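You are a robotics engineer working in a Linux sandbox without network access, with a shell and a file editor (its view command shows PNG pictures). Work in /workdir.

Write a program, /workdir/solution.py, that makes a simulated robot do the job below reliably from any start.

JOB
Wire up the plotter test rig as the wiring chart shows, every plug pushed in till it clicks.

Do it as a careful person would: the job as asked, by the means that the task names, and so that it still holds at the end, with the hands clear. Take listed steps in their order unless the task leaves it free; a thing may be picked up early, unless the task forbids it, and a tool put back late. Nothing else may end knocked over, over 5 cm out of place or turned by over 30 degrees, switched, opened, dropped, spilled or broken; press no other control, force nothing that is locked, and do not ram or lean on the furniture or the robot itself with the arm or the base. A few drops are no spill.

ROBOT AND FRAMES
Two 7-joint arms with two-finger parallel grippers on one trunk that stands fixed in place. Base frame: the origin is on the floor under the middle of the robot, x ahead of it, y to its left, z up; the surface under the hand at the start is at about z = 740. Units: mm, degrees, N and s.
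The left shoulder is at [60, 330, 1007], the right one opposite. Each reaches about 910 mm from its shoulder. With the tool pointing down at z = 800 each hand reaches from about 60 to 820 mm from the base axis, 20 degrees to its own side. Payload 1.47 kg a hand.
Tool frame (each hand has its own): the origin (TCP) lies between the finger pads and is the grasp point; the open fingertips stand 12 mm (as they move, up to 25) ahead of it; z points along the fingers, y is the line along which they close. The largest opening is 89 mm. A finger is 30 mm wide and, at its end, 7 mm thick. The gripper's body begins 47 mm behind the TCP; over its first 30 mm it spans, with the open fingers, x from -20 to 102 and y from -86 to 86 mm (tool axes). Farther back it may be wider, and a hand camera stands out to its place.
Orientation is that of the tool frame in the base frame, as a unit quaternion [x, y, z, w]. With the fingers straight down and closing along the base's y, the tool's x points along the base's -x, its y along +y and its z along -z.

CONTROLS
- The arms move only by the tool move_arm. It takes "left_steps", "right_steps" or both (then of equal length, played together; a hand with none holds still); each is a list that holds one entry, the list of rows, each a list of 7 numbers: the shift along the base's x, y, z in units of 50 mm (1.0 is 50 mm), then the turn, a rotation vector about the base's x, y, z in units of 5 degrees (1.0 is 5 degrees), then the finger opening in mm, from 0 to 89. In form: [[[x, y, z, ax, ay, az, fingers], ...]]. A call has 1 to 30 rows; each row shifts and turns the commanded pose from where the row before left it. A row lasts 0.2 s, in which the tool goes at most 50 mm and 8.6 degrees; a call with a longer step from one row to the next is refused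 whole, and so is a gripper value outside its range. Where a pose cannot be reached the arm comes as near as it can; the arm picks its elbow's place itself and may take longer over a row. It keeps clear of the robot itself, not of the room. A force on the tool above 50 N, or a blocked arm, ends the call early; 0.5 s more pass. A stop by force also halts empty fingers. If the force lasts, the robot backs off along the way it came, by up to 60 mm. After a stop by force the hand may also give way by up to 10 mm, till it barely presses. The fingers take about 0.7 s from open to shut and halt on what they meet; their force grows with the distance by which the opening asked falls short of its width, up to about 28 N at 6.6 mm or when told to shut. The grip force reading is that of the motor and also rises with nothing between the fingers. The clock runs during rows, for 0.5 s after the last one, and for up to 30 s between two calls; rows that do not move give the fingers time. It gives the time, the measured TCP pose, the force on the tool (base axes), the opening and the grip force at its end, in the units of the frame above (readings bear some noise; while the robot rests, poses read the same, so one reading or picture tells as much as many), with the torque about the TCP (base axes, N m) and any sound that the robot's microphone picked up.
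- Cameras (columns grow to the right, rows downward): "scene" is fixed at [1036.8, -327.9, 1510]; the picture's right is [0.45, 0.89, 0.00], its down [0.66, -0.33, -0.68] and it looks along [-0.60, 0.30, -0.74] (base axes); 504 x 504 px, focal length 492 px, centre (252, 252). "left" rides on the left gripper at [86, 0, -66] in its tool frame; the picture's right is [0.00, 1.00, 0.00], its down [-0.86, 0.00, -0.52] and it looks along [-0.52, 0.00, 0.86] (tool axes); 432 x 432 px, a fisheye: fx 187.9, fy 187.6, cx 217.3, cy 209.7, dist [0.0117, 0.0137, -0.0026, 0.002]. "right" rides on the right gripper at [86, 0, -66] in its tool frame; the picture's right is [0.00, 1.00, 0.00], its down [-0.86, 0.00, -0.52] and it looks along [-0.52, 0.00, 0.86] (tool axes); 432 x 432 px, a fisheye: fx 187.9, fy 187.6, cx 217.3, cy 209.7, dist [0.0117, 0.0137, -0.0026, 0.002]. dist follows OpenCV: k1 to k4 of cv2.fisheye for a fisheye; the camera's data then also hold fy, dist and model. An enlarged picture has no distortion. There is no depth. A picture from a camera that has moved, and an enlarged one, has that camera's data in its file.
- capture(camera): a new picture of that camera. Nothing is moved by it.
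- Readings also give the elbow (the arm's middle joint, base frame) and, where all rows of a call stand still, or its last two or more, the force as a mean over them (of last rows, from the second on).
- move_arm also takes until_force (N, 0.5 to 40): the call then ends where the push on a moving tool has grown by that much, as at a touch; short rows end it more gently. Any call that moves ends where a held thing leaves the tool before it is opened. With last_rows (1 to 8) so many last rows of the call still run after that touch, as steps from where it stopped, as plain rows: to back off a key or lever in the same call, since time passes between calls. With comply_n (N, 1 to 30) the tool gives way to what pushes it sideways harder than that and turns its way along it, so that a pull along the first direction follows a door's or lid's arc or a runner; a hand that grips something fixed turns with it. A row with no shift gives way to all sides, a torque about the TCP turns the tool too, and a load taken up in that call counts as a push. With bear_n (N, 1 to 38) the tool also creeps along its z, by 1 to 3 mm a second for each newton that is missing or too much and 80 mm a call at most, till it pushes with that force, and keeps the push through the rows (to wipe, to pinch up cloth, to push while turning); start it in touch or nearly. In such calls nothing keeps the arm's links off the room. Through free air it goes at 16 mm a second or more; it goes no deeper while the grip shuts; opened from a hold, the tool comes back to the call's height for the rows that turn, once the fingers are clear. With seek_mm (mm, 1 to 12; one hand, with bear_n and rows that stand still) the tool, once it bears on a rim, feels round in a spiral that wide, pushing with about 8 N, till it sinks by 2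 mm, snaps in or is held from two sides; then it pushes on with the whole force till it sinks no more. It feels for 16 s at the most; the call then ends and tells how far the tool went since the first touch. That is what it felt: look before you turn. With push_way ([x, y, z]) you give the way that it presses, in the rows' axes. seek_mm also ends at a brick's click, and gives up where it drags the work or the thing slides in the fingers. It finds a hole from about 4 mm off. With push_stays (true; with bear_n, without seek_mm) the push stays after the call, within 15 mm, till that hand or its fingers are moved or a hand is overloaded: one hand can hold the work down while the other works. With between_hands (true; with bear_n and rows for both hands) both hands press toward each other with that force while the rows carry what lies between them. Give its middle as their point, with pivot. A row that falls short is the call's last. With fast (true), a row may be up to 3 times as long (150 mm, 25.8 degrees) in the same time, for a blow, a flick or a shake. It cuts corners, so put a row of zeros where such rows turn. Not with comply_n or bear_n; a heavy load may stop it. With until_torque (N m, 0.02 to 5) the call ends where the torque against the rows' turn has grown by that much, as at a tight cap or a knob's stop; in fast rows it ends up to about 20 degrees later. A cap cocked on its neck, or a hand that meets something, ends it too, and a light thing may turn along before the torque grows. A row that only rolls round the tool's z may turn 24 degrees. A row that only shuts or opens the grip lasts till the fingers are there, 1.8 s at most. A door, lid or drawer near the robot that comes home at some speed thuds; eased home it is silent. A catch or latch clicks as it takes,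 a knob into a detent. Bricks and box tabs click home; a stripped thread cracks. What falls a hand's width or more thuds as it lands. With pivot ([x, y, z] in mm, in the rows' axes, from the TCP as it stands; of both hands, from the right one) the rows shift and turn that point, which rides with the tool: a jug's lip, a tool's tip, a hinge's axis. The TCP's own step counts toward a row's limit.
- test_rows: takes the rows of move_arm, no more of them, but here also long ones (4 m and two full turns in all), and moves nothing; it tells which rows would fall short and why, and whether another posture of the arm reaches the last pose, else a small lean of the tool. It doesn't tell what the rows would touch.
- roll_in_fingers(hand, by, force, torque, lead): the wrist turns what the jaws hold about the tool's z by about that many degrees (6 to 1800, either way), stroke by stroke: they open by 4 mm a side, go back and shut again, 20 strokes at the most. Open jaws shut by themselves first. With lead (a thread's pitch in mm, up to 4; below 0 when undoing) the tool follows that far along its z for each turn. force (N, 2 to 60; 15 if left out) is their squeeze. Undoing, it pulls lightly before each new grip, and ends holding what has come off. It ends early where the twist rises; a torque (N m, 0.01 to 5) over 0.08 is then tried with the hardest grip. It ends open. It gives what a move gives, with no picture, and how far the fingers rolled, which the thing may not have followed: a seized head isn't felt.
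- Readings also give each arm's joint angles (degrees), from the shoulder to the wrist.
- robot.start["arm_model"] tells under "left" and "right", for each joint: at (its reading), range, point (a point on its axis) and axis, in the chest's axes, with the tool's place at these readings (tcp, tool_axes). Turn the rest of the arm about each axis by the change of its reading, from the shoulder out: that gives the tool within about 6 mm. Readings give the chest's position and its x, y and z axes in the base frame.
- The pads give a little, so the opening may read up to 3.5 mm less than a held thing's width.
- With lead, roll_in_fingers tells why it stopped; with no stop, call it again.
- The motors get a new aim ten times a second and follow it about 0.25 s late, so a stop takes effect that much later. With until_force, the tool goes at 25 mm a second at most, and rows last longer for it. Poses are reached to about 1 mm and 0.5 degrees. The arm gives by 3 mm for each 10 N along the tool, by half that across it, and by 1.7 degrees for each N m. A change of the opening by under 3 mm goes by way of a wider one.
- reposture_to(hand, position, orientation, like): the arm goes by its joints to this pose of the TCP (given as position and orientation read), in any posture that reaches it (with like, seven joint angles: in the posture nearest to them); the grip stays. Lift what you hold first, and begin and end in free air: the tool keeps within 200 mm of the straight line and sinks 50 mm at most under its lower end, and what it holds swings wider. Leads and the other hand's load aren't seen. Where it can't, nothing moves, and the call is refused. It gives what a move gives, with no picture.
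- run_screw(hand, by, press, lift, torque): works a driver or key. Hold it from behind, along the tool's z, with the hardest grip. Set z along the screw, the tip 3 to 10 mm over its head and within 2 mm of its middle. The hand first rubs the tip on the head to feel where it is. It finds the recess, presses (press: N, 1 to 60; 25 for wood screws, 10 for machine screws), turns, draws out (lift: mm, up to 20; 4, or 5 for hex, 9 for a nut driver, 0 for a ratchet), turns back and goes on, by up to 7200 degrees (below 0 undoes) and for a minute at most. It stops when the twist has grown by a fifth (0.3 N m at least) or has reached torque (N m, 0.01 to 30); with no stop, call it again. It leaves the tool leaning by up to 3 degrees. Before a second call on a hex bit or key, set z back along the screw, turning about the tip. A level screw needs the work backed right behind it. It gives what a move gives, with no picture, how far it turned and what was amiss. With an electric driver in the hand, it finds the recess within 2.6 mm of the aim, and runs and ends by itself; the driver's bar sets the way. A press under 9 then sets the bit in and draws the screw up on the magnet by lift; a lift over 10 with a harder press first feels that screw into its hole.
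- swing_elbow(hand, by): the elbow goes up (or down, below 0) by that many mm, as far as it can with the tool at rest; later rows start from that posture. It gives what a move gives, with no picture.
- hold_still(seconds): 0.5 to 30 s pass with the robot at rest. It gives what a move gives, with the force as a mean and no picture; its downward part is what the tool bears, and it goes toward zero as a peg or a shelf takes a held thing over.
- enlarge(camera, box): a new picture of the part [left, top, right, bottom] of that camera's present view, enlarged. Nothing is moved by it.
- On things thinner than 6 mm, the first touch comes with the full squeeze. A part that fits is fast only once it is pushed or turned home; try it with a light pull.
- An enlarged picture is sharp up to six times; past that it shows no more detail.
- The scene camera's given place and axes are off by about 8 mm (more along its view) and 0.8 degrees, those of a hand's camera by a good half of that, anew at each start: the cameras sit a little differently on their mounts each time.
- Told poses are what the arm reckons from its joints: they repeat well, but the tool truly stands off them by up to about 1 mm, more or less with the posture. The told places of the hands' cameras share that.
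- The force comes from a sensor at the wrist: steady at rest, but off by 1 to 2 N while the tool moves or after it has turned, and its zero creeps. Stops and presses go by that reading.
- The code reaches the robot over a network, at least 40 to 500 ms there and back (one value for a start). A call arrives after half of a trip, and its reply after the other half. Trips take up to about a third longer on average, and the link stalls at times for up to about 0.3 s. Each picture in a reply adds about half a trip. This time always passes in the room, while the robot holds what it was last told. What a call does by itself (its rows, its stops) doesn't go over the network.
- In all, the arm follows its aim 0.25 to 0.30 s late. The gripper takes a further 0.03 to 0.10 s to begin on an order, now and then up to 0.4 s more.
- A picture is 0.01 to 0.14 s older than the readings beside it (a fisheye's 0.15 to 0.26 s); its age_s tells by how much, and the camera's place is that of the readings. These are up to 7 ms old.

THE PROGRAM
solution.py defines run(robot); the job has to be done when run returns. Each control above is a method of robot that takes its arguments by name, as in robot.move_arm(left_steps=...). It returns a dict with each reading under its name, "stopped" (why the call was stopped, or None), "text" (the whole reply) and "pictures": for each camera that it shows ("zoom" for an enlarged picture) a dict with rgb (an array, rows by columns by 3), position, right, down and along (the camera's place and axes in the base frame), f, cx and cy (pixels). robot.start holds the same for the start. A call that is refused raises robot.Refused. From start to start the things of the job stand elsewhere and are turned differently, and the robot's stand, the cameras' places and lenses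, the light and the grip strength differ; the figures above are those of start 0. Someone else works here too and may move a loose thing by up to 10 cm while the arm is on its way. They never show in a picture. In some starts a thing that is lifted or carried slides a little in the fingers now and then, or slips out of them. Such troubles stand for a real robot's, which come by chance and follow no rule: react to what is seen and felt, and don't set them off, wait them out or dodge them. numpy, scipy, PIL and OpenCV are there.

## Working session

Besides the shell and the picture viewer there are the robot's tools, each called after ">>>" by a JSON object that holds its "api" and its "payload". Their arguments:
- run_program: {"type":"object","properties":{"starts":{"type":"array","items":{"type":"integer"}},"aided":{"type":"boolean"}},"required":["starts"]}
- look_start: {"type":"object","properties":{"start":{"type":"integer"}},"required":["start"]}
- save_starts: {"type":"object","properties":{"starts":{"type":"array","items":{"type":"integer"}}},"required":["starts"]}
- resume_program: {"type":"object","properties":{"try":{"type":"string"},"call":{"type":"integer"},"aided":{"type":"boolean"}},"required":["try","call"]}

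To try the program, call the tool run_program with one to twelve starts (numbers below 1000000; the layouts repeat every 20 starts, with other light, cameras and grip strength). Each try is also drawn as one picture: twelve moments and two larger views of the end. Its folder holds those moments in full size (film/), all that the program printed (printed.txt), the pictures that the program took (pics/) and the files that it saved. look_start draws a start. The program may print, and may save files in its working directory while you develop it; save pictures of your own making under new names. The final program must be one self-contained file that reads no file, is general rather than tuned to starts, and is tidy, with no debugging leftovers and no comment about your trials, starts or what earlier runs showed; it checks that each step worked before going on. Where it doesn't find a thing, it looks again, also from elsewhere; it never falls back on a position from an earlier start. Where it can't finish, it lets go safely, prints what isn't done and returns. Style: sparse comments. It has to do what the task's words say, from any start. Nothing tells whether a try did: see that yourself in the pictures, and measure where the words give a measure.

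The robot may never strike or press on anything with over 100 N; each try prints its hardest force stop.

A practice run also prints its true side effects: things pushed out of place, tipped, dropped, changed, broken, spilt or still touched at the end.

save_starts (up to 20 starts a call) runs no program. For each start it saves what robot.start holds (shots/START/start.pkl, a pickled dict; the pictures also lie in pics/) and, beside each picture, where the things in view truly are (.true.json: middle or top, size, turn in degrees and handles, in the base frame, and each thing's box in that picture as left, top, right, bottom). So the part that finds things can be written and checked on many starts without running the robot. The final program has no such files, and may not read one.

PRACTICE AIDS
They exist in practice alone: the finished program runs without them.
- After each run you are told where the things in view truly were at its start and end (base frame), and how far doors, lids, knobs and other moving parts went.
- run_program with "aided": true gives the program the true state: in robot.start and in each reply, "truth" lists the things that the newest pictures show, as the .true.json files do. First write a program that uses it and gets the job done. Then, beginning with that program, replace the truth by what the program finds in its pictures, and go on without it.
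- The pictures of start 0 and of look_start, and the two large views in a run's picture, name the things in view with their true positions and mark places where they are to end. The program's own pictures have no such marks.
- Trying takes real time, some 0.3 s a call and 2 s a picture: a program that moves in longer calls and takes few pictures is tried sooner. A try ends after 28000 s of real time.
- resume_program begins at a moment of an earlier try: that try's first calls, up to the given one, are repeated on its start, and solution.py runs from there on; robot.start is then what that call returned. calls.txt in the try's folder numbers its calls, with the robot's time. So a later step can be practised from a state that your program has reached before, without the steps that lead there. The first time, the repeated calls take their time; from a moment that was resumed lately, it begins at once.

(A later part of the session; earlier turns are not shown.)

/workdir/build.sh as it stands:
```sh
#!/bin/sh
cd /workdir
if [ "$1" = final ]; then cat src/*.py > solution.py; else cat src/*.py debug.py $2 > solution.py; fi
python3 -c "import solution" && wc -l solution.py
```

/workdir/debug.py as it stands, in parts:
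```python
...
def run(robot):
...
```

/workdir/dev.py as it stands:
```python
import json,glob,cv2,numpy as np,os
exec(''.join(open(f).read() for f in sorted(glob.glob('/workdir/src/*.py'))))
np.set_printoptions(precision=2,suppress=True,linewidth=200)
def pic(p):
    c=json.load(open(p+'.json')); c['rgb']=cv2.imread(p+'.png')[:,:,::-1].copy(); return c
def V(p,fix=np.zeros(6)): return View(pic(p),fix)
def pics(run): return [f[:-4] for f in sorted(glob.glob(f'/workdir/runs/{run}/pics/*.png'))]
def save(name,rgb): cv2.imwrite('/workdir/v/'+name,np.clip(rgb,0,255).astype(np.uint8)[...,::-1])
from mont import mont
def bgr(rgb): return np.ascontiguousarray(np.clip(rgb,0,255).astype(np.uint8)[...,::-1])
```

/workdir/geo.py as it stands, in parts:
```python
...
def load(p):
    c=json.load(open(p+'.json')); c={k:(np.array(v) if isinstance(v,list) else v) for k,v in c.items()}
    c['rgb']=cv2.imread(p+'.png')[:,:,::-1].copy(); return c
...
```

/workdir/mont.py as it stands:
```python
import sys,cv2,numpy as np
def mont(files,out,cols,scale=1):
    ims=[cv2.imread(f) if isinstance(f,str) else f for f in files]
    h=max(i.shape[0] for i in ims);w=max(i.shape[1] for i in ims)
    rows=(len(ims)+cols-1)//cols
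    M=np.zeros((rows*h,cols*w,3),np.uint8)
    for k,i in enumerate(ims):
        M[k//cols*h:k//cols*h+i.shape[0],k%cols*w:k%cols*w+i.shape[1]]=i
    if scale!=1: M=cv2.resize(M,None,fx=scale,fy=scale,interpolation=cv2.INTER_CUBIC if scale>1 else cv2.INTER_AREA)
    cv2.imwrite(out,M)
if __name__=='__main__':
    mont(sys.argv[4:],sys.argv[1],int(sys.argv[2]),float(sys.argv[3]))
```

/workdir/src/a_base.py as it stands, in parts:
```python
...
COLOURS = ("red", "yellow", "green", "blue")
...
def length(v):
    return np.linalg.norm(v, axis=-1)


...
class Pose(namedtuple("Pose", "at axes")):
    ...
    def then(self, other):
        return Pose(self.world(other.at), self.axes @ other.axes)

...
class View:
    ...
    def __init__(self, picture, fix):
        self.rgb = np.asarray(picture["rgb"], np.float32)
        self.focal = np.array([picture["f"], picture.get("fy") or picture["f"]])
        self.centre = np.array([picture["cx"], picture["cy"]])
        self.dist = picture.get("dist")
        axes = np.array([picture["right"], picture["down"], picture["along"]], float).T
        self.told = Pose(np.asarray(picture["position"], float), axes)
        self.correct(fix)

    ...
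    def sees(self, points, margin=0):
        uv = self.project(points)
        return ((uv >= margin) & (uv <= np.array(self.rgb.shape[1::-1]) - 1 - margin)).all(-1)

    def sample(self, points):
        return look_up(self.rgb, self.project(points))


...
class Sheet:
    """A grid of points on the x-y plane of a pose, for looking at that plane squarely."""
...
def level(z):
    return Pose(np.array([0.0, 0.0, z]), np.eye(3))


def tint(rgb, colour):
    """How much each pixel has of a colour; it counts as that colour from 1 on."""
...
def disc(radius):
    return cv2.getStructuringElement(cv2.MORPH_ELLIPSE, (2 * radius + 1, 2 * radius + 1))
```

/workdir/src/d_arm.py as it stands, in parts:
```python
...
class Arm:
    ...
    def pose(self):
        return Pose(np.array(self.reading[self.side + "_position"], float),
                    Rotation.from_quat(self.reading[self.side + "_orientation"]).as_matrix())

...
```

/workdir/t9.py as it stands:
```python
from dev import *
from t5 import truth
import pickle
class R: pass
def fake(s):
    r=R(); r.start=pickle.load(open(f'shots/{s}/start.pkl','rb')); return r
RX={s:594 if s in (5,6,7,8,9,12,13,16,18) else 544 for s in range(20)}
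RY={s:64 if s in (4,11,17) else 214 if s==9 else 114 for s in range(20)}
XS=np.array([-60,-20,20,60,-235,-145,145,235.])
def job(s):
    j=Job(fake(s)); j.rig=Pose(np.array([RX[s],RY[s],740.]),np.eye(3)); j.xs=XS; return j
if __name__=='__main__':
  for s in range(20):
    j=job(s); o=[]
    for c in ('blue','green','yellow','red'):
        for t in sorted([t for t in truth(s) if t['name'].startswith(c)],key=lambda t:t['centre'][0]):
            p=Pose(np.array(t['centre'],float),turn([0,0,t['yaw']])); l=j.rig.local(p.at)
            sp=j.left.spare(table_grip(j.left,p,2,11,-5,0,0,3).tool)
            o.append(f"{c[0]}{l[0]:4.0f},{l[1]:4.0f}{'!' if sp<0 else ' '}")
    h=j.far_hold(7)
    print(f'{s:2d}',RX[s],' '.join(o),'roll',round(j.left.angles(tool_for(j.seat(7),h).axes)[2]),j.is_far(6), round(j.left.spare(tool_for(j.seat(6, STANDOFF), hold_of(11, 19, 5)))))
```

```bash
        self.left, self.right = Arm(robot, "left"), Arm(robot, "right")
        self.rig = None
        self.xs = CONTROLLER_X
        self.wanted = {}
        self.seated = set()
        self.lying = {colour: [] for colour in COLOURS}
        self.cables = {}
        self.held = None
        self.tried = []
        self.setbacks = dict.fromkeys(COLOURS, 0)
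        self.moved_aside = dict.fromkeys(COLOURS, 0)

    # ------------------------------------------------------------ where things are

    def seat(self, socket, back=0.0):
        """The pose of a plug that is home in the socket, or that much short of it."""
        return self.rig.then(SEATED.moved([self.xs[socket], -back, 0]))

    def placed(self, x, y, z, yaw=0.0):
        return self.rig.then(Pose(np.array([x, y, z], float), turn([0, 0, yaw])))

    def sockets_of(self, colour):
        """The lead's socket on the controller and that on its device."""
        return sorted(socket for socket in self.wanted if self.wanted[socket] == colour)

    def seated_of(self, colour):
        return [socket for socket in self.sockets_of(colour) if socket in self.seated]

    def obstacles(self, lying=False, but=None):
        boxes = [(self.rig, (-295, -8, -20), (295, 100, 9)), (self.rig, (-83, 0, 0), (83, 80, 78)),
                 (self.rig, (-75, 10, 0), (75, 70, 88)),
                 (chart_plane(self.rig), (-290, 0, -20), (290, 310, 10))]
        for x in self.xs[4:]:
            boxes += [(self.rig, (x - 30, 0, 0), (x + 30, 80, 67)), (self.rig, (x - 26, 9, 0), (x + 26, 70, 131))]
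        plugs = [(self.seat(socket), 20) for socket in self.seated]
        if lying:
            plugs += [(plug, 2) for found in self.lying.values() for plug in found]
        for plug, stub in plugs:
            if but is None or length(plug.at - but.at) > 11:
                boxes += [(plug, (-8, -BODY_END, -6.5), (8, BODY_END, 6.5)),
                          (plug, (-4.5, BOOT_END - stub, -4), (4.5, NOSE_END, 4))]
        return Obstacles(boxes)

    def travel(self, arm, goal, least_z=0.0, stride=35.0):
        """Go to the goal by the lowest way that keeps the hand off the rig."""
        obstacles, start, opening = self.obstacles(), arm.pose, max(arm.opening, arm.gap)
        needed = min(10, *(obstacles.room(end, opening) - 1 for end in (start, goal)))
        for z in np.maximum([0, 860, 900, 940, 990, 1060], least_z):
            way = [end.moved(max(z - end.at[2], 0) * UP) for end in (start, goal)] + [goal]
            way = way[bool(start.at[2] >= z):3 - bool(goal.at[2] >= z)]
            if all(obstacles.room(pose, opening) > needed for pose in arm.path(way, 15)):
                return arm.move(*way, stride=stride)
        raise Trouble("there is no free way for the hand")

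    def lookout(self, x=0.0):
        """The pose from which the left camera looks straight down on the leads."""
        return self.rig.then(Pose(np.array([x, -30.0, 230.0]), attitude(0, -31)))

    def face_corners(self, left, right):
        return self.rig.world(lattice([left, right], [0], [SOCKET_Z - 20, SOCKET_Z + 35]))

    def view_from(self, x, angles):
        axes = self.rig.axes @ attitude(*angles)
        self.travel(self.left, self.left.viewpoint(front_of(self.rig, x).at, axes, 220))

    # ------------------------------------------------------------ survey

E
cat old/survey.txt >> src/f_job.py
cat > src/g_job.py <<'E'
    # ------------------------------------------------------------ looking at the leads

    def plugs_in(self, views, colour):
        """What may be loose plugs of that colour, as (score, pose), best first."""
        x, y = self.rig.at[:2]
        found = distinct([item for view in views
                          for item in lying_plugs(view, colour, (x - 370, x + 345), (y - 370, y + 30))])
        seats = np.reshape([self.seat(socket).at for socket in self.seated_of(colour)], (-1, 3))
        seats = on_ray(seats, views[0], LYING_Z)
        return [(score, plug) for score, plug in found if distances(plug.at, seats) > 12
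                and (self.rig.local(plug.at)[1] < -6 or abs(self.rig.local(plug.at)[0]) > 295)]

    def close_look(self, colour, guess, size=45):
        """The lying plug nearest to the guess in an enlarged picture, or None, and that picture."""
        view = self.left.look_at(guess.at + lattice([-size, size], [-size, size], [0]))
        x, y = guess.at[:2]
        found = [plug for _, plug in lying_plugs(view, colour, (x - 40, x + 40), (y - 40, y + 40))]
        starts = sorted(found, key=lambda plug: length(plug.at - guess.at))[:1] + [guess]
        fits = [fit_plug(view, colour, Pose(np.array([*start.at[:2], TABLE_Z + z]),
                                            turn([0, 0, heading(start.axes[:, 1])]) @ turn([0, roll, 0])),
                         [6, 6, 1.5, 8, 8, 15])
                for start in starts for z, roll in ((PLUG_HEIGHT / 2, 0), (PLUG_WIDTH / 2, 90))]
        plug, support = max(fits, key=lambda fit: fit[1])
        return plug if support > 0.55 else None, view

    def cables_in(self, views, x_range, y_range):
        sheet = Sheet(self.rig, x_range, y_range, 1.5)
        return {colour: cable_points(views, colour, sheet, [boot_of(self.seat(s)) for s in self.seated_of(colour)],
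                                     self.lying) for colour in COLOURS}

    def look_over(self, colour, x=0.0):
        """Find all loose plugs and cables; the plugs of this colour are checked closely."""
        self.left.opening = 89.0
        self.travel(self.left, self.lookout(x), 880)
        views = [self.left.look_at(self.rig.world(lattice(half, [-320, 0], [0]))) for half in ([-340, 20], [-20, 340])]
        for other in COLOURS:
            count = 2 - len(self.seated_of(other))
            found = self.plugs_in(views, other) if count else []
            self.lying[other] = [plug for score, plug in found[:count] if score > 0.8 and other != colour]
            for _, guess in found[:4]:
                if other == colour and len(self.lying[colour]) < count:
                    plug, _ = self.close_look(colour, guess)
                    if plug and distances(plug.at, [known.at for known in self.lying[colour]]) > 11:
                        self.lying[colour].append(Pose(plug.at, turn([0, 0, heading(plug.axes[:, 1])])))
        self.cables = self.cables_in(views, (-320, 335), (-320, -9))

    def find_plugs(self, colour):
        for x in (0, -170, 110):
            self.look_over(colour, x)
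            if self.lying[colour]:
                break
        return list(self.lying[colour])

    def look_again(self, colour, seen):
        """The plug and the cables round it, from close above."""
        plug, view = self.close_look(colour, seen)
        if plug is None:
            raise Trouble(f"the {colour} plug is no longer where it was seen")
        self.lying[colour] = [plug] + [other for other in self.lying[colour]
                                       if distances(other.at, [seen.at, plug.at]) > 11]
        x, y, _ = self.rig.local(plug.at)
        for other, points in self.cables_in([view], (x - 50, x + 50), (y - 50, min(y + 50, -9))).items():
            old = self.cables[other]
            self.cables[other] = np.vstack([points, old[~view.sees(old) | (distances(old, plug.at) > 50)]])
        return plug

    def other_cables(self, colour):
        return np.vstack([points for other, points in self.cables.items() if other != colour])

    def future_cables(self, colour):
        """Where the cables will lie that are to be plugged in before this one."""
        leads = self.leads_to_do()
        loops = [future_loop(self.rig, [boot_of(self.seat(socket)) for socket in self.sockets_of(other)])
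                 for other in leads[:leads.index(colour)]]
        return np.vstack([np.zeros((0, 3)), *loops])

    # ------------------------------------------------------------ choosing a grip

    def fits_socket(self, hold, socket, spare=0.0, room=4.0):
        """Whether the left hand can bring a plug that it holds so into the socket."""
        tools = [tool_for(self.seat(socket, back), hold) for back in (0, STANDOFF)]
        obstacles = self.obstacles(but=self.seat(socket))
        return all(self.left.spare(tool) > spare and obstacles.room(tool, 24) > room for tool in tools)

    def free_grips(self, colour, thing, size, options, arms, ahead_of_time=False):
        """Those grips on the thing that an arm reaches with the hand clear of all else."""
        obstacles = self.obstacles(True, None if size == CABLE else thing)
        others = self.other_cables(colour)
        if ahead_of_time:
            others = np.vstack([others, self.future_cables(colour)])
        own, others = (points[distances(points, thing.at) < 80] for points in (self.cables[colour], others))
        for option, arm in itertools.product(options, arms):
            grip = table_grip(arm, thing, size, *option)
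            if (arm.spare(grip.tool) > 0 and (size == CABLE or pad_share(grip.hold) > 0.22)
                    and not fouls(grip, own, others)
                    and grip.tool.world(hand_points(grip.opening))[:, 2].min() > TABLE_Z + option[0] - 0.1
                    and all(obstacles.room(grip.tool.moved(-up * grip.tool.axes[:, 2]), grip.opening) > 2
                            for up in (0, 15, 30, 50))):
                yield grip

    def plugging_grip(self, colour, plug, socket, ahead_of_time=False):
        if on_its_side(plug):
            return None
        grips = self.free_grips(colour, plug, FLAT, PLUGGING_GRIPS, [self.left], ahead_of_time)
        return next((grip for grip in grips if self.fits_socket(grip.hold, socket)), None)

    def shifting_grip(self, colour, plug):
        size = ON_SIDE if on_its_side(plug) else FLAT
        return next(self.free_grips(colour, plug, size, SHIFTING_GRIPS, [self.left, self.right]), None)

    def tries(self, thing, within=8.0):
        return sum(distances(place, thing.at) < within for place in self.tried)

    # ------------------------------------------------------------ picking up and setting down

    def hover(self, grip):
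        if grip.arm is self.right:
            self.travel(self.left, Pose(LEFT_PARK, attitude()))
        grip.arm.opening = 40.0
        above = grip.tool.moved(-70 * grip.tool.axes[:, 2])
        self.travel(grip.arm, above, min(above.at[2], 860))

    def close_on(self, colour, grip):
        arm = grip.arm
        arm.opening = grip.opening
        way = [grip.tool.moved(-up * grip.tool.axes[:, 2]) for up in (60, 20)]
        if length(turn_vector(arm.pose.axes @ grip.tool.axes.T)) > 15:
            self.travel(arm, way[0])
        arm.move(*way, stride=20, within=0.8)
        if arm.feel(grip.tool) > 4.0:
            raise Trouble("the fingers came down on something")
        arm.set_fingers(0.0)
        if not -3.6 < arm.gap - grip.width < 1.2:
            raise Trouble(f"the fingers closed to {arm.gap:.0f} mm, not {grip.width:.0f}")
        self.held = colour, grip

    def take(self, colour, plug, choose):
        """Grip the lying plug as choose says, and draw it back and up from under any cable."""
        self.tried.append(plug.at)
        grip = choose(plug)
        self.hover(grip)
        if grip.arm is self.left:
            plug = self.look_again(colour, plug)
            grip = choose(plug)
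            if grip is None or grip.arm is not self.left:
                raise Trouble(f"the {colour} plug cannot be gripped where it lies")
        self.close_on(colour, grip)
        self.lying[colour] = [other for other in self.lying[colour] if other is not plug]
        if grip.arm.gap < PLUG_WIDTH - 1.5:
            roll = TOPPLING_ROLL * (-1) ** (self.setbacks[colour] + len(self.tried) // 2)
            self.held = colour, grip._replace(hold=Pose(grip.hold.at, turn([roll, 0, 0]) @ grip.hold.axes))
        back = grip.arm.pose.moved(-18 * plug.axes[:, 1] + 8 * UP)
        if grip.arm.spare(back) < 0:
            back = grip.arm.pose.moved(8 * UP)
        grip.arm.move(back, back.moved(15 * UP), stride=8)

    def clear_places(self, colour, near):
        """Places for a plug where the left hand can take it when its turn comes, best first."""
        places = self.rig.world(lattice(range(-250, 200, 6), range(-220, -64, 12), [PLUG_HEIGHT / 2]))
        spine = places[:, None] + lattice([0], range(-30, 21, 10), [0]) @ self.rig.axes.T
        cables = np.vstack([self.other_cables(colour), self.future_cables(colour)])
        low = cables[:, 2] < TABLE_Z + 6
        plugs = [plug.world(SPINE) for found in self.lying.values() for plug in found]
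        cost = length(places - near) + 80 * (distances(places, self.tried) < 15)
        for points, needed, weight in ((cables[low], 14, 30), (cables[low], 26, 4), (cables[~low], 36, 40),
                                       (plugs, 42, 40), (self.cables[colour], 20, 2)):
            cost += weight * np.maximum(needed - distances(spine, points).min(1), 0)
        for socket in self.seated_of(colour):
            cost += 1e4 * (distances(places, boot_of(self.seat(socket))) > CABLE_LENGTH - 70)
        plugs = (Pose(place, self.rig.axes) for place in places[np.argsort(cost)])
        return (plug for plug in plugs if self.left.spare(tool_for(plug, hold_of(11, 20, 10))) > 12)

    def lay_down(self):
        """Set the held plug down in a clear place; one that is held by its cable lands first."""
        colour, grip = self.held
        arm, obstacles = grip.arm, self.obstacles(True)
        hanging = length(grip.hold.at[:2]) * (grip.width == CABLE_WIDTH)
        for plug in self.clear_places(colour, arm.pose.then(grip.hold).at):
            tool = tool_for(plug, grip.hold)
            over = tool.moved((hanging + 45) * UP + 0.7 * hanging * plug.axes[:, 1])
            if (min(arm.spare(tool), arm.spare(over)) > 5 and obstacles.room(tool, 28) > 3
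                    and self.rig.local(tool.at)[1] > -290):
                self.travel(arm, over, over.at[2], 20)
                arm.move(tool.moved(20 * UP), stride=10)
                arm.feel(tool.moved(-6 * UP), 4.0)
                arm.move(arm.pose.moved(2 * UP))
                return self.let_go(arm)
        raise Trouble("there is no place to set the plug down")

    def let_go(self, arm):
        """Open the fingers and draw them back; the right hand goes out of the way."""
        if arm.opening == 0:
            arm.set_fingers(arm.gap + 10)
        self.held = None
        arm.move(arm.pose.moved(-45 * arm.pose.axes[:, 2]), stride=15)
        if arm is self.right:
            self.travel(arm, Pose(RIGHT_PARK, attitude(arm.angles(arm.pose.axes)[0])), 900)

    def shift(self, colour, plugs):
        """Move one of the plugs to a clear place; tells whether one could be gripped."""
        for plug in plugs:
            if self.tries(plug) < 2 and self.shifting_grip(colour, plug):
                self.take(colour, plug, lambda seen: self.shifting_grip(colour, seen))
                self.lay_down()
                return True
        return False

    def fetch(self, colour, plugs):
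        """Take a wholly loose lead by its cable, near a plug, and lay that in a clear place."""
        points = self.cables[colour]
        if not len(points):
            raise Trouble(f"the {colour} lead was not found")
        ends = np.array([plug.at for plug in plugs] or [points[points[:, 1].argmax()]])
        spots = points[(points[:, 2] < TABLE_Z + 6) & (distances(points, ends) > 42)]
        for near in spots[np.argsort(distances(spots, ends))][::8]:
            end = ends[length(ends - near).argmin()]
            spot = straight_stretch(points, near, end)
            if spot is None or self.tries(spot, 15):
                continue
            for grip in self.free_grips(colour, spot, CABLE, CABLE_GRIPS, [self.left, self.right]):
                self.tried.append(spot.at)
                self.hover(grip)
                beyond = Pose(np.array([0, min(length(end - spot.at), 150), 4]), np.eye(3))
                self.close_on(colour, grip._replace(hold=grip.hold.then(beyond)))
                self.lying[colour] = [plug for plug in plugs if length(plug.at - end) > 1]
                grip.arm.move(grip.arm.pose.moved(20 * UP), stride=8)
                return self.lay_down()
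        self.tried.clear()
        raise Trouble(f"the {colour} lead cannot be gripped where it lies")

    def draw_out(self):
        """Lift the held end from among the other leads till only the far plug trails on the table."""
        colour, grip = self.held
        plug = self.left.pose.then(grip.hold)
        (x, y, _), yaw = self.rig.local(plug.at), self.left.angles(plug.axes @ FACING)[0]
        trailing = min([self.rig.local(other.at)[0] for other in self.lying[colour]], default=0)
        last_x, last_yaw = (-260, 90) if trailing > -100 else (trailing + 190, -60)
        way = [self.placed(x, min(y, -60), 160, yaw), self.placed((x + last_x) / 2, -110, 320, (yaw + last_yaw) / 2),
               self.placed(last_x, -220 + 50 * (self.setbacks[colour] % 3), 360, last_yaw)]
        self.left.move(*(self.left.leaning(tool_for(pose, grip.hold)) for pose in way), stride=22)

    # ------------------------------------------------------------ plugging in

    def measure_hold(self, view):
        """Note where the plug now is in the left hand; tells whether that is much as before."""
        colour, grip = self.held
        tool = self.left.pose
        doubt = [3, 5, 5, 10, 8 if self.left.gap > PLUG_WIDTH + 1.5 else 1, 1.5]
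        best = (None, 0.0)
        for along, pitch in lattice([0, -4, 4, -8, 8, -12], [0, -12, 12, -25, 25]):
            fit = fit_plug(view, colour, tool.then(grip.hold), doubt, "sides", [0, along, 0, pitch, 0, 0])
            best = max(best, fit, key=lambda item: item[1])
            if best[1] > 0.85:
                break
        if best[1] < 0.6:
            raise Trouble(f"the {colour} plug is not seen between the fingers")
        hold = tool.inverse().then(best[0])
        self.held = colour, grip._replace(hold=hold)
        return length(hold.at - grip.hold.at) < 4 and length(turn_vector(hold.axes @ grip.hold.axes.T)) < 5

    def line_up(self, socket):
        """Look at plug and socket together; gives the plug's pose when it is home."""
        front = front_of(self.rig, self.xs[socket])
        for _ in range(3):
            self.left.move(tool_for(self.seat(socket, STANDOFF), self.hold), stride=15)
            view = self.left.look_at(np.vstack([self.left.pose.then(self.hold).world(SIGNS * [14, 30, 10]),
                                                front.world(SIGNS * [14, 12, 0])]))
            as_before = self.measure_hold(view)
            if pad_share(self.hold) < 0.12 or not self.fits_socket(self.hold, socket, -6, 0):
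                raise Trouble("the plug has slid too far in the fingers")
            if as_before:
                break
        seen = find_socket(view, front, socket < 4, 4)
        return self.seat(socket).moved(0 if seen is None else seen - front.at)

    @property
    def hold(self):
        return self.held[1].hold

    def push_home(self):
        """Push the held plug in, feeling for the hole; tells whether it clicked."""
        before = len(self.left.sounds)
        self.left.play(np.zeros((3, 6)), bear_n=15, seek_mm=4, push_way=self.rig.axes[:, 1].tolist())
        sounds = self.left.sounds[before:]
        return sounds.rfind("snap") > sounds.rfind("pop")

    def plug_in(self, socket):
        """Carry the held plug to the socket, push it in till it clicks and let it go."""
        standoff = tool_for(self.seat(socket, STANDOFF), self.hold)
        self.travel(self.left, standoff, standoff.at[2] + 30, 20)
        for _ in range(3):
            home = self.line_up(socket)
            near = home.moved(-(NOSE_END - BODY_END + 3) * home.axes[:, 1])
            self.left.move(tool_for(near, self.hold), stride=10, within=0.8)
            if self.push_home():
                self.seated.add(socket)
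                return self.let_go(self.left)
            self.left.move(self.left.pose.moved(-20 * home.axes[:, 1]), stride=5)
        raise Trouble("the plug does not go in")

    def is_far(self, socket):
        return self.left.spare(tool_for(self.seat(socket, STANDOFF), hold_of(11, 19, 10))) < 4

    def hold_for(self, socket):
        """The plainest hold with which the left hand works at that socket."""
        if self.is_far(socket):
            holds = [hold_of(10, 16, tilt, roll) for roll in range(31, 48, 2) for tilt in (8, 3, 14)]
        else:
            holds = [hold_of(11, 18, tilt) for tilt in (5, 10, 15)]
        hold = next((hold for hold in holds if self.fits_socket(hold, socket, 4, 2.5)), None)
        if hold is None:
            raise Trouble("a socket is out of reach")
        return hold

    def unplug(self, socket, bound_for):
        """Draw the plug out of the socket with the hold that it needs for the other one."""
        hold = self.hold_for(bound_for)
        width = PLUG_DIAGONAL if self.is_far(bound_for) else PLUG_WIDTH
        grip = Grip(self.left, tool_for(self.seat(socket), hold), width + 11, hold, width)
        self.left.opening = grip.opening
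        self.travel(self.left, grip.tool.moved(-60 * grip.tool.axes[:, 2]))
        self.close_on(self.wanted[socket], grip)
        self.seated.discard(socket)
        sounds = self.left.sounds
        self.left.move(self.left.pose.moved(-STANDOFF * self.rig.axes[:, 1]), stride=4)
        self.left.sounds = sounds

    def check_sockets(self):
        """Look at the seated plugs; one that is not home no longer counts."""
        self.left.sounds = self.right.sounds = ""
        self.left.opening = 89.0
        self.travel(self.left, self.lookout(), 880)
        for socket in sorted(self.seated):
            seat = self.seat(socket)
            view = self.left.look_at(seat.world(SIGNS * 30))
            plug, support = fit_plug(view, self.wanted[socket], seat, [1.5, 5, 0.3, 3, 3, 3], "nose")
            out = -seat.local(plug.at)[1]
            _log("socket", socket, round(support, 2), seat.local(plug.at))
            if support < 0.5 or abs(out) > 3:
                self.seated.discard(socket)

    # ------------------------------------------------------------ the order of work

    def leads_to_do(self):
        """Far sockets come first, while there is room for the slanted hand at the controller."""
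        devices = sorted(range(4, 8), key=lambda s: (not self.is_far(s), self.xs[s] < 0, -abs(self.xs[s])))
        leads = [self.wanted[socket] for socket in devices]
        return sorted((colour for colour in leads if len(self.seated_of(colour)) < 2),
                      key=lambda colour: self.setbacks[colour] // 8)

    def make_way(self):
        """Move a plug of a later lead that the earlier ones would bury; tells whether one was moved."""
        for colour in self.leads_to_do()[1:]:
            plugs, socket = self.lying[colour], self.sockets_of(colour)[0]
            if plugs and self.moved_aside[colour] < 2 and not any(
                    self.plugging_grip(colour, plug, socket, True) for plug in plugs):
                self.moved_aside[colour] += 1
                self.look_over(colour)
                self.shift(colour, sorted(self.lying[colour], key=lambda plug: plug.at[0]))
                return True
        return False

    def free_a_plug(self, colour, plugs):
        if self.shift(colour, plugs):
            return
        if not self.seated_of(colour):
            return self.fetch(colour, plugs)
        socket = self.seated_of(colour)[0]
        self.setbacks[colour] += 1
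        self.unplug(socket, socket)
        self.draw_out()
        self.plug_in(socket)

    def advance(self, colour):
        """Plug in one end of the lead, or do what has to come before that.

        A far socket is reached only with a slanted grip, which the table leaves no room for:
        the lead's socket on the controller holds the plug while the hand takes that grip.
        """
        own, device = self.sockets_of(colour)
        by_way_of = device not in self.seated and self.is_far(device)
        socket = own if by_way_of or device in self.seated else device
        if by_way_of and own - 1 in self.seated:
            self.unplug(own - 1, own - 1)
            return self.lay_down()
        plugs = sorted(self.find_plugs(colour), key=lambda plug: plug.at[0] * np.sign(-self.xs[device]))
        fresh = not self.seated_of(colour)
        if fresh and self.make_way():
            return
        ready = [plug for plug in plugs if not self.tries(plug) and self.plugging_grip(colour, plug, socket)]
        if not ready:
            return self.free_a_plug(colour, plugs)
        if socket not in self.seated:
            crossed = (distances(self.cables[colour], self.other_cables(colour)) < 4).any()
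            self.take(colour, ready[0], lambda seen: self.plugging_grip(colour, seen, socket))
            if fresh and (crossed or len(ready) < 2):
                self.draw_out()
            self.plug_in(socket)
        if by_way_of:
            self.unplug(own, device)
            self.plug_in(device)

    def recover(self):
        """Set down what is held and bring both hands into free air."""
        if self.held and self.held[1].arm.holds:
            try:
                self.lay_down()
            except Trouble as trouble:
                print(f"Letting go where it is: {trouble}.")
        self.held = None
        for arm in (self.left, self.right):
            if arm.pose.at[2] < 860 or arm.opening == 0 or (arm is self.right and length(arm.pose.at - RIGHT_PARK) > 20):
                self.let_go(arm)

    def wire(self):
        troubled = False
        for _ in range(MOST_STEPS):
            colour = None
            try:
                if troubled:
                    self.recover()
                    troubled = False
                if "pop" in self.left.sounds + self.right.sounds or not self.leads_to_do():
                    self.check_sockets()
                if not self.leads_to_do():
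                    return
                colour = self.leads_to_do()[0]
                self.advance(colour)
            except (Trouble, self.robot.Refused) as trouble:
                print(f"Trying again: {trouble}.")
                troubled = True
                if colour:
                    self.setbacks[colour] += 1
        self.recover()


def run(robot):
    job = Job(robot)
    try:
        job.survey()
        job.wire()
        job.travel(job.left, job.lookout(), 900)
    except (Trouble, robot.Refused) as trouble:
        print(f"Stopped: {trouble}.")
    left_over = [colour for colour in COLOURS if len(job.seated_of(colour)) < 2]
    if left_over:
        print("Not fully plugged in:", ", ".join(left_over))
E
sed -i 's/"seat obstacles travel.*\.split()/"seat placed sockets_of seated_of obstacles travel lookout face_corners view_from fits_socket free_grips is_far leads_to_do read_chart read_rig plugs_in cables_in other_cables future_cables tries clear_places hold_for".split()/' debug.py
python3 - <<'E'
p='/workdir/debug.py'; s=open(p).read()
s=s.replace('''    if isinstance(x, Arm)''','''    if callable(x): return "fn"
    if isinstance(x, Arm)''')
s=s.replace('''_run = run
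''','''MOST_STEPS = 26
_run = run
''')
s=s.replace('''    _log("rig"''','''    print("seated", sorted(j.seated), "t", round(j.left.reading["clock"]))
    _log("rig"''')
open(p,'w').write(s)
E
./build.sh && python3 -m pyflakes solution.py 2>/dev/null | head; cat > t10.py <<'E'
from t9 import *
import time
def _log(*a): pass
rigs=pickle.load(open('rigs.pkl','rb'))
for s in (0,1,5,9,17,18):
    j=job(s); j.rig=Pose(*rigs[s][:2]); j.wanted={0:'yellow',5:'yellow',1:'blue',7:'blue',2:'red',4:'red',3:'green',6:'green'}
    P=pics(f'009_start{s}')[3:]; views=[V(P[i],rigs[s][2]) for i in (5,6)]
    t=time.time()
    for c in COLOURS: 
        f=j.plugs_in(views,c); j.lying[c]=[p for sc,p in f[:2] if sc>.8]
    t1=time.time(); j.cables=j.cables_in(views,(-320,335),(-320,-9)); t2=time.time()
    print(s,j.leads_to_do(),[len(j.cables[c]) for c in COLOURS],round(t1-t,1),round(t2-t1,1))
    for c in j.leads_to_do():
        own,dev=j.sockets_of(c); o=[]
        for p in j.lying[c]:
            t=time.time()
            g=j.plugging_grip(c,p,own if j.is_far(dev) else dev); a=j.plugging_grip(c,p,own,True); h=j.shifting_grip(c,p)
            o.append(f"{j.rig.local(p.at)[:2].round()} now {g and j.left.angles(g.tool.axes)[1].round()} later {bool(a)} shift {h and (h.arm.side,h.arm.angles(h.tool.axes).round().tolist())} {time.time()-t:.1f}s")
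        pl=next(j.clear_places(c,j.lying[c][0].at))
        print('  ',c,' | '.join(o),'place',j.rig.local(pl.at)[:2].round())
E
python3 t10.py
```

```text
nogit
1457 solution.pyTraceback (most recent call last):
  File "/workdir/t10.py", line 10, in <module>
    f=j.plugs_in(views,c); j.lying[c]=[p for sc,p in f[:2] if sc>.8]
  File "<string>", line 939, in plugs_in
  File "<string>", line 54, in distances
AttributeError: 'float' object has no attribute 'clip'
```

```bash
cd /workdir && sed -i 's/    return KDTree(others\[:, :2\]).query(points\[..., :2\])\[0\].clip(0, 1e4)/    return np.minimum(KDTree(others[:, :2]).query(points[..., :2])[0], 1e4)/' src/a_base.py && ./build.sh && python3 t10.py
```

```text
1457 solution.py
0 ['blue', 'green', 'red', 'yellow'] [544, 779, 893, 397] 1.1 0.2
   blue [-148. -170.] now 0.0 later True shift ('left', [6.0, 10.0, -0.0]) 0.0s | [ -82. -165.] now 0.0 later True shift ('left', [5.0, 0.0, -0.0]) 0.0s place [-208. -160.]
   green [-113.  -46.] now 5.0 later True shift ('left', [-20.0, 0.0, -0.0]) 0.0s | [-52. -70.] now 5.0 later True shift ('left', [-21.0, 0.0, -0.0]) 0.0s place [-166.  -76.]
   red [ 252. -166.] now None later False shift ('right', [-16.0, 30.0, -0.0]) 0.2s | [ 186. -162.] now None later False shift ('right', [-6.0, 10.0, -0.0]) 0.1s place [  14. -208.]
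   yellow [ 12. -66.] now 5.0 later False shift ('left', [21.0, 0.0, -0.0]) 0.1s | [ 74. -43.] now 5.0 later False shift ('left', [20.0, 0.0, -0.0]) 0.1s place [   8. -196.]
1 ['blue', 'green', 'red', 'yellow'] [831, 714, 816, 760] 0.7 0.2
   blue [-283.  -93.] now 0.0 later True shift ('left', [0.0, 0.0, -0.0]) 0.0s | [-217.  -94.] now 0.0 later True shift ('left', [-1.0, 0.0, -0.0]) 0.0s place [-250. -172.]
   green [-152.  -74.] now 5.0 later True shift ('left', [-25.0, 0.0, -0.0]) 0.0s | [ -92. -102.] now 5.0 later True shift ('left', [-25.0, 0.0, -0.0]) 0.0s place [-154. -160.]
   red [188. -38.] now None later True shift ('left', [-4.0, -10.0, -0.0]) 0.8s | [126. -63.] now 5.0 later False shift ('left', [21.0, 0.0, -0.0]) 0.1s place [   8. -196.]
   yellow [ 71. -68.] now 5.0 later False shift ('left', [-15.0, 0.0, -0.0]) 0.1s | [  6. -53.] now 5.0 later False shift ('left', [-14.0, 0.0, -0.0]) 0.1s place [   8. -196.]
5 ['blue', 'green', 'red', 'yellow'] [839, 736, 1013, 540] 0.9 0.2
   blue [-223.  -62.] now 0.0 later True shift ('left', [-24.0, 0.0, -0.0]) 0.0s | [-285.  -35.] now 0.0 later True shift ('left', [-24.0, 0.0, -0.0]) 0.0s place [-178.  -88.]
   green [ -52. -123.] now 0.0 later True shift ('left', [-21.0, 0.0, -0.0]) 0.0s | [-111.  -97.] now 0.0 later True shift ('left', [-19.0, 0.0, -0.0]) 0.0s place [ -16. -172.]
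   red [282. -81.] now None later False shift None 0.7s | [216. -74.] now None later False shift ('right', [-31.0, 40.0, -0.0]) 0.4s place [  -4. -184.]
   yellow [135. -78.] now None later False shift ('left', [-4.0, -10.0, -0.0]) 0.1s | [ 69. -73.] now 5.0 later False shift ('left', [-3.0, 0.0, -0.0]) 0.1s place [ -28. -208.]
9 ['blue', 'green', 'red', 'yellow'] [762, 745, 845, 432] 0.8 0.2
   blue [-217. -177.] now 0.0 later True shift ('left', [0.0, 0.0, -0.0]) 0.0s | [-151. -179.] now 0.0 later True shift ('left', [1.0, 0.0, -0.0]) 0.0s place [-184. -100.]
   green [   7. -125.] now 0.0 later False shift ('left', [-18.0, 0.0, -0.0]) 0.1s | [ -55. -105.] now 0.0 later True shift ('left', [-17.0, 0.0, -0.0]) 0.0s place [ -40. -184.]
   red [ 205. -122.] now None later False shift ('right', [154.0, -50.0, -0.0]) 0.3s | [ 264. -154.] now None later False shift None 0.8s place [  20. -208.]
   yellow [113. -82.] now 5.0 later False shift ('left', [35.0, 0.0, -0.0]) 0.1s | [  59. -120.] now 5.0 later False shift ('left', [35.0, 0.0, -0.0]) 0.1s place [  20. -208.]
17 ['blue', 'green', 'red', 'yellow'] [836, 538, 737, 763] 0.7 0.2
   blue [-215.  -93.] now 0.0 later True shift ('left', [4.0, 0.0, -0.0]) 0.0s | [-155. -118.] now 0.0 later True shift ('left', [13.0, 0.0, -0.0]) 0.0s place [-250. -160.]
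   green [-75. -39.] now 0.0 later True shift ('left', [-15.0, 0.0, -0.0]) 0.0s | [-10. -53.] now 0.0 later False shift ('left', [-16.0, 0.0, -0.0]) 0.1s place [ 56. -76.]
   red [229. -65.] now None later False shift ('right', [-16.0, 30.0, -0.0]) 0.3s | [163. -75.] now None later False shift ('left', [7.0, -10.0, -0.0]) 0.1s place [-172. -196.]
   yellow [ -69. -147.] now 5.0 later False shift ('left', [-8.0, 0.0, -0.0]) 0.1s | [  -4. -155.] now 5.0 later True shift ('left', [-8.0, 0.0, -0.0]) 0.0s place [-166. -220.]
18 ['blue', 'green', 'red', 'yellow'] [657, 486, 751, 673] 0.6 0.2
   blue [-218. -149.] now 0.0 later True shift ('left', [33.0, 0.0, -0.0]) 0.0s | [-160. -116.] now 0.0 later True shift ('left', [31.0, 0.0, -0.0]) 0.0s place [-244. -208.]
   green [  -1. -118.] now 0.0 later False shift ('left', [0.0, 0.0, -0.0]) 0.1s | [ -67. -123.] now 0.0 later True shift ('left', [1.0, 0.0, -0.0]) 0.0s place [ -28. -196.]
   red [ 238. -170.] now None later False shift ('right', [-34.0, 40.0, -0.0]) 0.2s | [ 182. -131.] now None later False shift ('right', [-37.0, 20.0, 0.0]) 0.1s place [ -34. -196.]
   yellow [111. -48.] now 5.0 later False shift ('left', [25.0, 0.0, -0.0]) 0.3s | [ 52. -77.] now 5.0 later False shift ('left', [25.0, 0.0, -0.0]) 0.1s place [ -28. -208.]
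```

>>> {"api": "run_program", "payload": {"starts": [0,1,5]}}

```text
start 0: the program ran to its end; ended at 1041 s after 751 calls; force stops 0; side effects: none; picture: runs/011_start0/film.png
truly, at the start (base frame, mm): yellow lead middle [631.0, -58.0, 743.0]; yellow plug middle [556.0, 48.0, 746.0], turned 20.0 degrees; yellow plug middle [618.0, 71.0, 746.0], turned 20.0 degrees; blue lead middle [438.0, -178.0, 742.0]; blue plug middle [396.0, -56.0, 746.0], turned 5.0 degrees; blue plug middle [462.0, -51.0, 746.0], turned 5.0 degrees; red lead middle [753.0, -175.0, 743.0]; red plug middle [729.0, -47.0, 746.0], turned -4.0 degrees; red plug middle [795.0, -52.0, 746.0], turned -4.0 degrees; green lead middle [424.0, -61.0, 744.0]; green plug middle [431.0, 69.0, 746.0], turned -22.0 degrees; green plug middle [492.0, 44.0, 746.0], turned -22.0 degrees; wiring chart middle [547.0, 295.0, 873.0], turned 1.0 degrees
truly, at the end (base frame, mm): yellow lead middle [433.0, -21.0, 758.0]; yellow plug middle [400.0, 101.0, 778.0], turned 0.0 degrees; yellow plug middle [485.0, 101.0, 779.0], turned 0.0 degrees; blue lead middle [430.0, -10.0, 744.0]; blue plug middle [511.0, -15.0, 749.0], turned -53.0 degrees; blue plug middle [544.0, -82.0, 746.0], turned -95.0 degrees; red lead middle [458.0, -4.0, 758.0]; red plug middle [311.0, 101.0, 778.0], turned 2.0 degrees; red plug middle [566.0, 101.0, 778.0], turned 1.0 degrees; green lead middle [608.0, -1.0, 762.0]; green plug middle [689.0, 101.0, 778.0], turned -3.0 degrees; green plug middle [605.0, 101.0, 778.0], turned -1.0 degrees; wiring chart middle [547.0, 295.0, 873.0], turned 1.0 degrees
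Trying again: the left arm did not get there (it fell short).
Letting go where it is: the left arm did not get there (it fell short).
Not fully plugged in: blue
seated [0, 2, 3, 4, 5, 6] t 1041

start 1: the program ran to its end; ended at 588 s after 459 calls; force stops 0; side effects: none; picture: runs/011_start1/film.png
truly, at the start (base frame, mm): yellow lead middle [554.0, -69.0, 743.0]; yellow plug middle [552.0, 61.0, 746.0], turned -13.0 degrees; yellow plug middle [616.0, 46.0, 746.0], turned -13.0 degrees; blue lead middle [292.0, -105.0, 744.0]; blue plug middle [262.0, 21.0, 746.0], turned -1.0 degrees; blue plug middle [327.0, 20.0, 746.0], turned -2.0 degrees; red lead middle [748.0, -53.0, 743.0]; red plug middle [671.0, 51.0, 746.0], turned 22.0 degrees; red plug middle [732.0, 76.0, 746.0], turned 22.0 degrees; green lead middle [369.0, -87.0, 743.0]; green plug middle [393.0, 40.0, 746.0], turned -26.0 degrees; green plug middle [453.0, 12.0, 746.0], turned -26.0 degrees; wiring chart middle [475.0, 296.0, 873.0], turned -1.0 degrees; contour slice middle [987.0, -119.0, 745.0], turned 0.0 degrees
truly, at the end (base frame, mm): yellow lead middle [439.0, -22.0, 762.0]; yellow plug middle [400.0, 101.0, 779.0], turned 0.0 degrees; yellow plug middle [485.0, 101.0, 779.0], turned 0.0 degrees; blue lead middle [652.0, -9.0, 758.0]; blue plug middle [526.0, 101.0, 778.0], turned 3.0 degrees; blue plug middle [779.0, 101.0, 778.0], turned -3.0 degrees; red lead middle [452.0, 2.0, 767.0]; red plug middle [564.0, 101.0, 778.0], turned 178.0 degrees; red plug middle [311.0, 101.0, 778.0], turned 2.0 degrees; green lead middle [642.0, -22.0, 759.0]; green plug middle [605.0, 101.0, 778.0], turned 0.0 degrees; green plug middle [690.0, 101.0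, 778.0], turned -1.0 degrees; wiring chart middle [475.0, 296.0, 873.0], turned -1.0 degrees
seated [0, 1, 2, 3, 4, 5, 6, 7] t 588

start 5: the program ran to its end; ended at 18 s after 15 calls; force stops 0; side effects: none; picture: runs/011_start5/film.png
truly, at the start (base frame, mm): yellow lead middle [690.0, -86.0, 743.0]; yellow plug middle [665.0, 41.0, 746.0], turned -4.0 degrees; yellow plug middle [730.0, 37.0, 746.0], turned -4.0 degrees; blue lead middle [291.0, -48.0, 742.0]; blue plug middle [314.0, 80.0, 746.0], turned -25.0 degrees; blue plug middle [374.0, 52.0, 746.0], turned -25.0 degrees; red lead middle [832.0, -87.0, 743.0]; red plug middle [812.0, 41.0, 746.0], turned -6.0 degrees; red plug middle [877.0, 35.0, 746.0], turned -6.0 degrees; green lead middle [465.0, -109.0, 743.0]; green plug middle [485.0, 19.0, 746.0], turned -24.0 degrees; green plug middle [546.0, -7.0, 746.0], turned -24.0 degrees; wiring chart middle [636.0, 289.0, 873.0], turned 1.0 degrees
truly, at the end (base frame, mm): yellow lead middle [690.0, -86.0, 743.0]; yellow plug middle [665.0, 41.0, 746.0], turned -4.0 degrees; yellow plug middle [730.0, 37.0, 746.0], turned -4.0 degrees; blue lead middle [291.0, -48.0, 742.0]; blue plug middle [314.0, 80.0, 746.0], turned -25.0 degrees; blue plug middle [374.0, 52.0, 746.0], turned -25.0 degrees; red lead middle [832.0, -87.0, 743.0]; red plug middle [812.0, 41.0, 746.0], turned -6.0 degrees; red plug middle [877.0, 35.0, 746.0], turned -6.0 degrees; green lead middle [465.0, -109.0, 743.0]; green plug middle [485.0, 19.0, 746.0], turned -24.0 degrees; green plug middle [546.0, -7.0, 746.0], turned -24.0 degrees; wiring chart middle [636.0, 289.0, 873.0], turned 1.0 degrees; summit slice middle [993.0, 32.0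, 747.0], turned -180.0 degrees; contour slice middle [996.0, 109.0, 745.0], turned -180.0 degrees; contour slice middle [993.0, -34.0, 745.0], turned 180.0 degrees
Stopped: the left arm did not get there (it fell short).
Not fully plugged in: red, yellow, green, blue
seated [] t 18
```

```bash
cd /workdir && cat > lg.sh <<'E'
#!/bin/sh
# lg.sh RUN : outline of a run
grep -E ">advance|>take|>shift |>fetch|>draw_out|>unplug|>plug_in|>lay_down|>check_sockets|socket [0-7]|<make_way True|<push_home False|pop|thud|^ *!(advance|recover)|>recover|left the tool" runs/$1/log.txt | sed -e 's/stopped in row [0-9]* ([a-z]* hand): //; s/; the commanded pose.*one//; s/ el \[.*//; s/\[.bear_n.*push_way.\]//; s/  */ /g; s/, fn\]//' | cut -c1-${2:-130}
E
./lg.sh 011_start1 | tr '\n' ';' | sed 's/; >advance/\n>adv/g'; echo; echo; cat runs/011_start5/log.txt | cut -c1-200
```

```text
 >advance [blue]; >shift [yellow, [P([551.5 61.5 747.4] [ 0. 0. -13.5]), P([615.7 46.1 746.8] [ 0. 0. -13.6])]]; >take [yellow, P([551.5 61.5 747.4] [ 0. 0. -13.5]); >lay_down []; <make_way True
>adv [blue]; >take [blue, P([327.1 20.8 747.1] [ 0. 0. -3.1]); >draw_out []; >plug_in [1]; >unplug [1, 7]; #96 t108 l n8 [517.4, 57.4, 792.0] F [-0.1, 0.0, 0.1] g 20.5 pop ; >plug_in [7]
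>adv [blue]; >take [blue, P([372.9 -12.6 746. ] [ 0. 0. 86.5]); >plug_in [1]
>adv [green]; >take [green, P([452.7 12.3 747.6] [ 0. 0. -25.7]); >plug_in [6]
>adv [green]; >take [green, P([407. 41.1 746.7] [ 0. 0. 51.1]); >plug_in [3]
>adv [red]; >shift [red, [P([670.9 51.7 746.1] [ 0. 0. 22.4]), P([731.9 76.1 746.8] [ 0. 0. 21.3])]]; >take [red, P([731.9 76.1 746.8] [ 0. 0. 21.3]); >lay_down []
>adv [red]; >take [red, P([483.7 37.6 747.9] [ 0. 0. 40.]); >draw_out []; >plug_in [4]
>adv [red]; >shift [red, [P([569.7 10.5 747. ] [ 0. 0. -76.5])]]; >take [red, P([569.7 10.5 747. ] [ 0. 0. -76.5]); >lay_down []
>adv [red]; >shift [red, [P([481.7 42.3 746.6] [ 0. 0. -16.9])]]; >take [red, P([481.7 42.3 746.6] [ 0. 0. -16.9]); >lay_down []
>adv [red]; >take [red, P([475.1 48.3 747. ] [ 0. 0. -12.2]); >plug_in [2]
>adv [yellow]; >take [yellow, P([530.4 -61.8 747.2] [ 0. 0. 24.6]); >draw_out []; >plug_in [5]
>adv [yellow]; >shift [yellow, [P([554. 16.9 747. ] [ 0. 0. -45.])]]; >unplug [5, 5]; #320 t398 l n8 [399.7, 56.4, 796.1] F [-0.1, -0.1, -0.2] g 16.0 pop ; >draw_out []; >plug_in [5]
>adv [yellow]; >shift [yellow, [P([550. -0.6 753.7] [ 0. 0. -48.3])]]; >unplug [5, 5]; #341 t430 l n8 [400.1, 56.8, 795.3] F [0.1, 0.1, 0.0] g 16.0 pop ; >draw_out []; >plug_in [5]
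>adv [yellow]; >shift [yellow, [P([551.2 0.6 755.5] [ 0. 0. -45.8])]]; >unplug [5, 5]; #366 t465 l n8 [400.1, 57.0, 796.1] F [0.0, 0.1, 0.0] g 16.0 pop ; >draw_out []; >plug_in [5]
>adv [yellow]; >shift [yellow, [P([527.8 -16.5 747.1] [ 0. 0. -52.])]]; >unplug [5, 5]; #387 t497 l n8 [399.7, 56.8, 795.9] F [-0.2, 0.2, -0.1] g 16.0 pop ; >draw_out []; >plug_in [5]
>adv [yellow]; >shift [yellow, [P([534.1 -17.9 747.1] [ 0. 0. -53.5])]]; >unplug [5, 5]; #410 t532 l n8 [400.2, 56.3, 795.7] F [-0.1, 0.3, -0.1] g 16.0 pop ; >draw_out []; >plug_in [5]
>adv [yellow]; >take [yellow, P([554.6 -23.2 747.6] [ 0. 0. -52.4]); >plug_in [0]; >check_sockets [];socket 0 0.96 [-0.5 1. 0. ];socket 1 0.88 [0.4 1.1 0. ];socket 2 0.9 [-1.1 0.9 0. ];socket 3 0.88 [-0.3 0.9 0. ];socket 4 0.93 [ 0.4 0.9 -0. ];socket 5 0.78 [-0.3 1. 0. ];socket 6 0.85 [-0.8 1. -0. ];socket 7 0.95 [-1.5 1. -0.1];

>survey []
  #1 t2 r n7 [349.8, -399.9, 1049.9] F [0.0, 0.3, 0.0] g 88.8     el [-35, -543, 1192]
  >find_rig []
    #2 t5 l n12 [480.4, 0.5, 1080.2] F [-1.9, 2.2, -4.5] g 88.8     el [138, 250, 1283]
    #4 capture
    #5 t8 l n6 [591.1, 82.3, 970.7] F [-2.0, 2.6, -4.8] g 88.8     el [181, 269, 1272]
    #7 capture
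  >measure_rig []
    #8 t11 l n8 [594.6, 60.4, 903.3] F [-1.5, 2.1, -4.1] g 88.8     el [222, 155, 1186]
    #10 enlarge
    #11 t14 l n5 [621.7, 68.9, 910.0] F [-2.2, 2.3, -6.0] g 88.8     el [291, 178, 1118]
    #13 enlarge
    #14 t17 l n9 [631.8, 83.9, 908.6] F [-0.9, 2.3, -5.1] g 88.8     el [322, 208, 1078]
    !measure_rig the left arm did not get there (it fell short)
  #15 t18 l n5 [630.6, 84.8, 914.5] F [-0.9, 2.1, -5.3] g 88.8     el [323, 210, 1076]
  !survey the left arm did not get there (it fell short)
rig P([593.8 113.6 744.8] [0.  0.  0.3]) [-60. -20.  20.  60.] [0.82, 3.55, 6.94, 0.01, 0.01, -0.02] {}
```

```bash
cd /workdir && cat > ov.py <<'E'
from dev import *
import sys,pickle
def state(run):
    s=pickle.load(open(f'runs/{run}/state.pkl','rb')); return Pose(*s['rig']),s['fix'],s
def overviews(run,step=1.7):
    rig,fix,_=state(run); out=[]; last=None
    P=[p for p in pics(run) if p.endswith('zoom')]; J=[json.load(open(p+'.json')) for p in P]
    wide=[i for i in range(len(P)-1) if J[i]['f']<400 and J[i+1]['f']<400 and J[i]['position']==J[i+1]['position'] or False]
    wide=[i for i in range(len(P)-1) if J[i]['f']<400 and J[i+1]['f']<400 and length(np.subtract(J[i]['position'],J[i+1]['position']))<2]
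    sh=Sheet(rig.then(level(5)),(-330,340),(-310,20),step)
    for i in wide:
        rgb=np.zeros(sh.points.shape,np.float32)
        for k in (i,i+1):
            v=V(P[k],fix); ok=v.sees(sh.points); rgb[ok]=v.sample(sh.points)[ok]
        im=bgr(rgb)
        m=np.array([tint(rgb,c)>1.2 for c in COLOURS])[:,20:,20:-20]
        if last is not None and sum((a&~cv2.dilate(b.astype(np.uint8),disc(2)).astype(bool)).sum() for a,b in zip(m,last))<20: continue
        last=m
        cv2.putText(im,run[9:]+' '+P[i].split('/')[-1][:-5],(4,im.shape[0]-5),0,.5,(255,255,255),1); out.append(im)
    return out
if __name__=='__main__':
    n=int(os.environ.get('N',16)); a=int(os.environ.get('A',0)); st=float(os.environ.get('S',1.7))
    mont([im for r in sys.argv[1:] for im in overviews(r,st)[a:a+n]],'v/a.png',4 if st>1.5 else 3 if st>1.1 else 2,1)
E
python3 ov.py 011_start1
```

```text
(no output)
```

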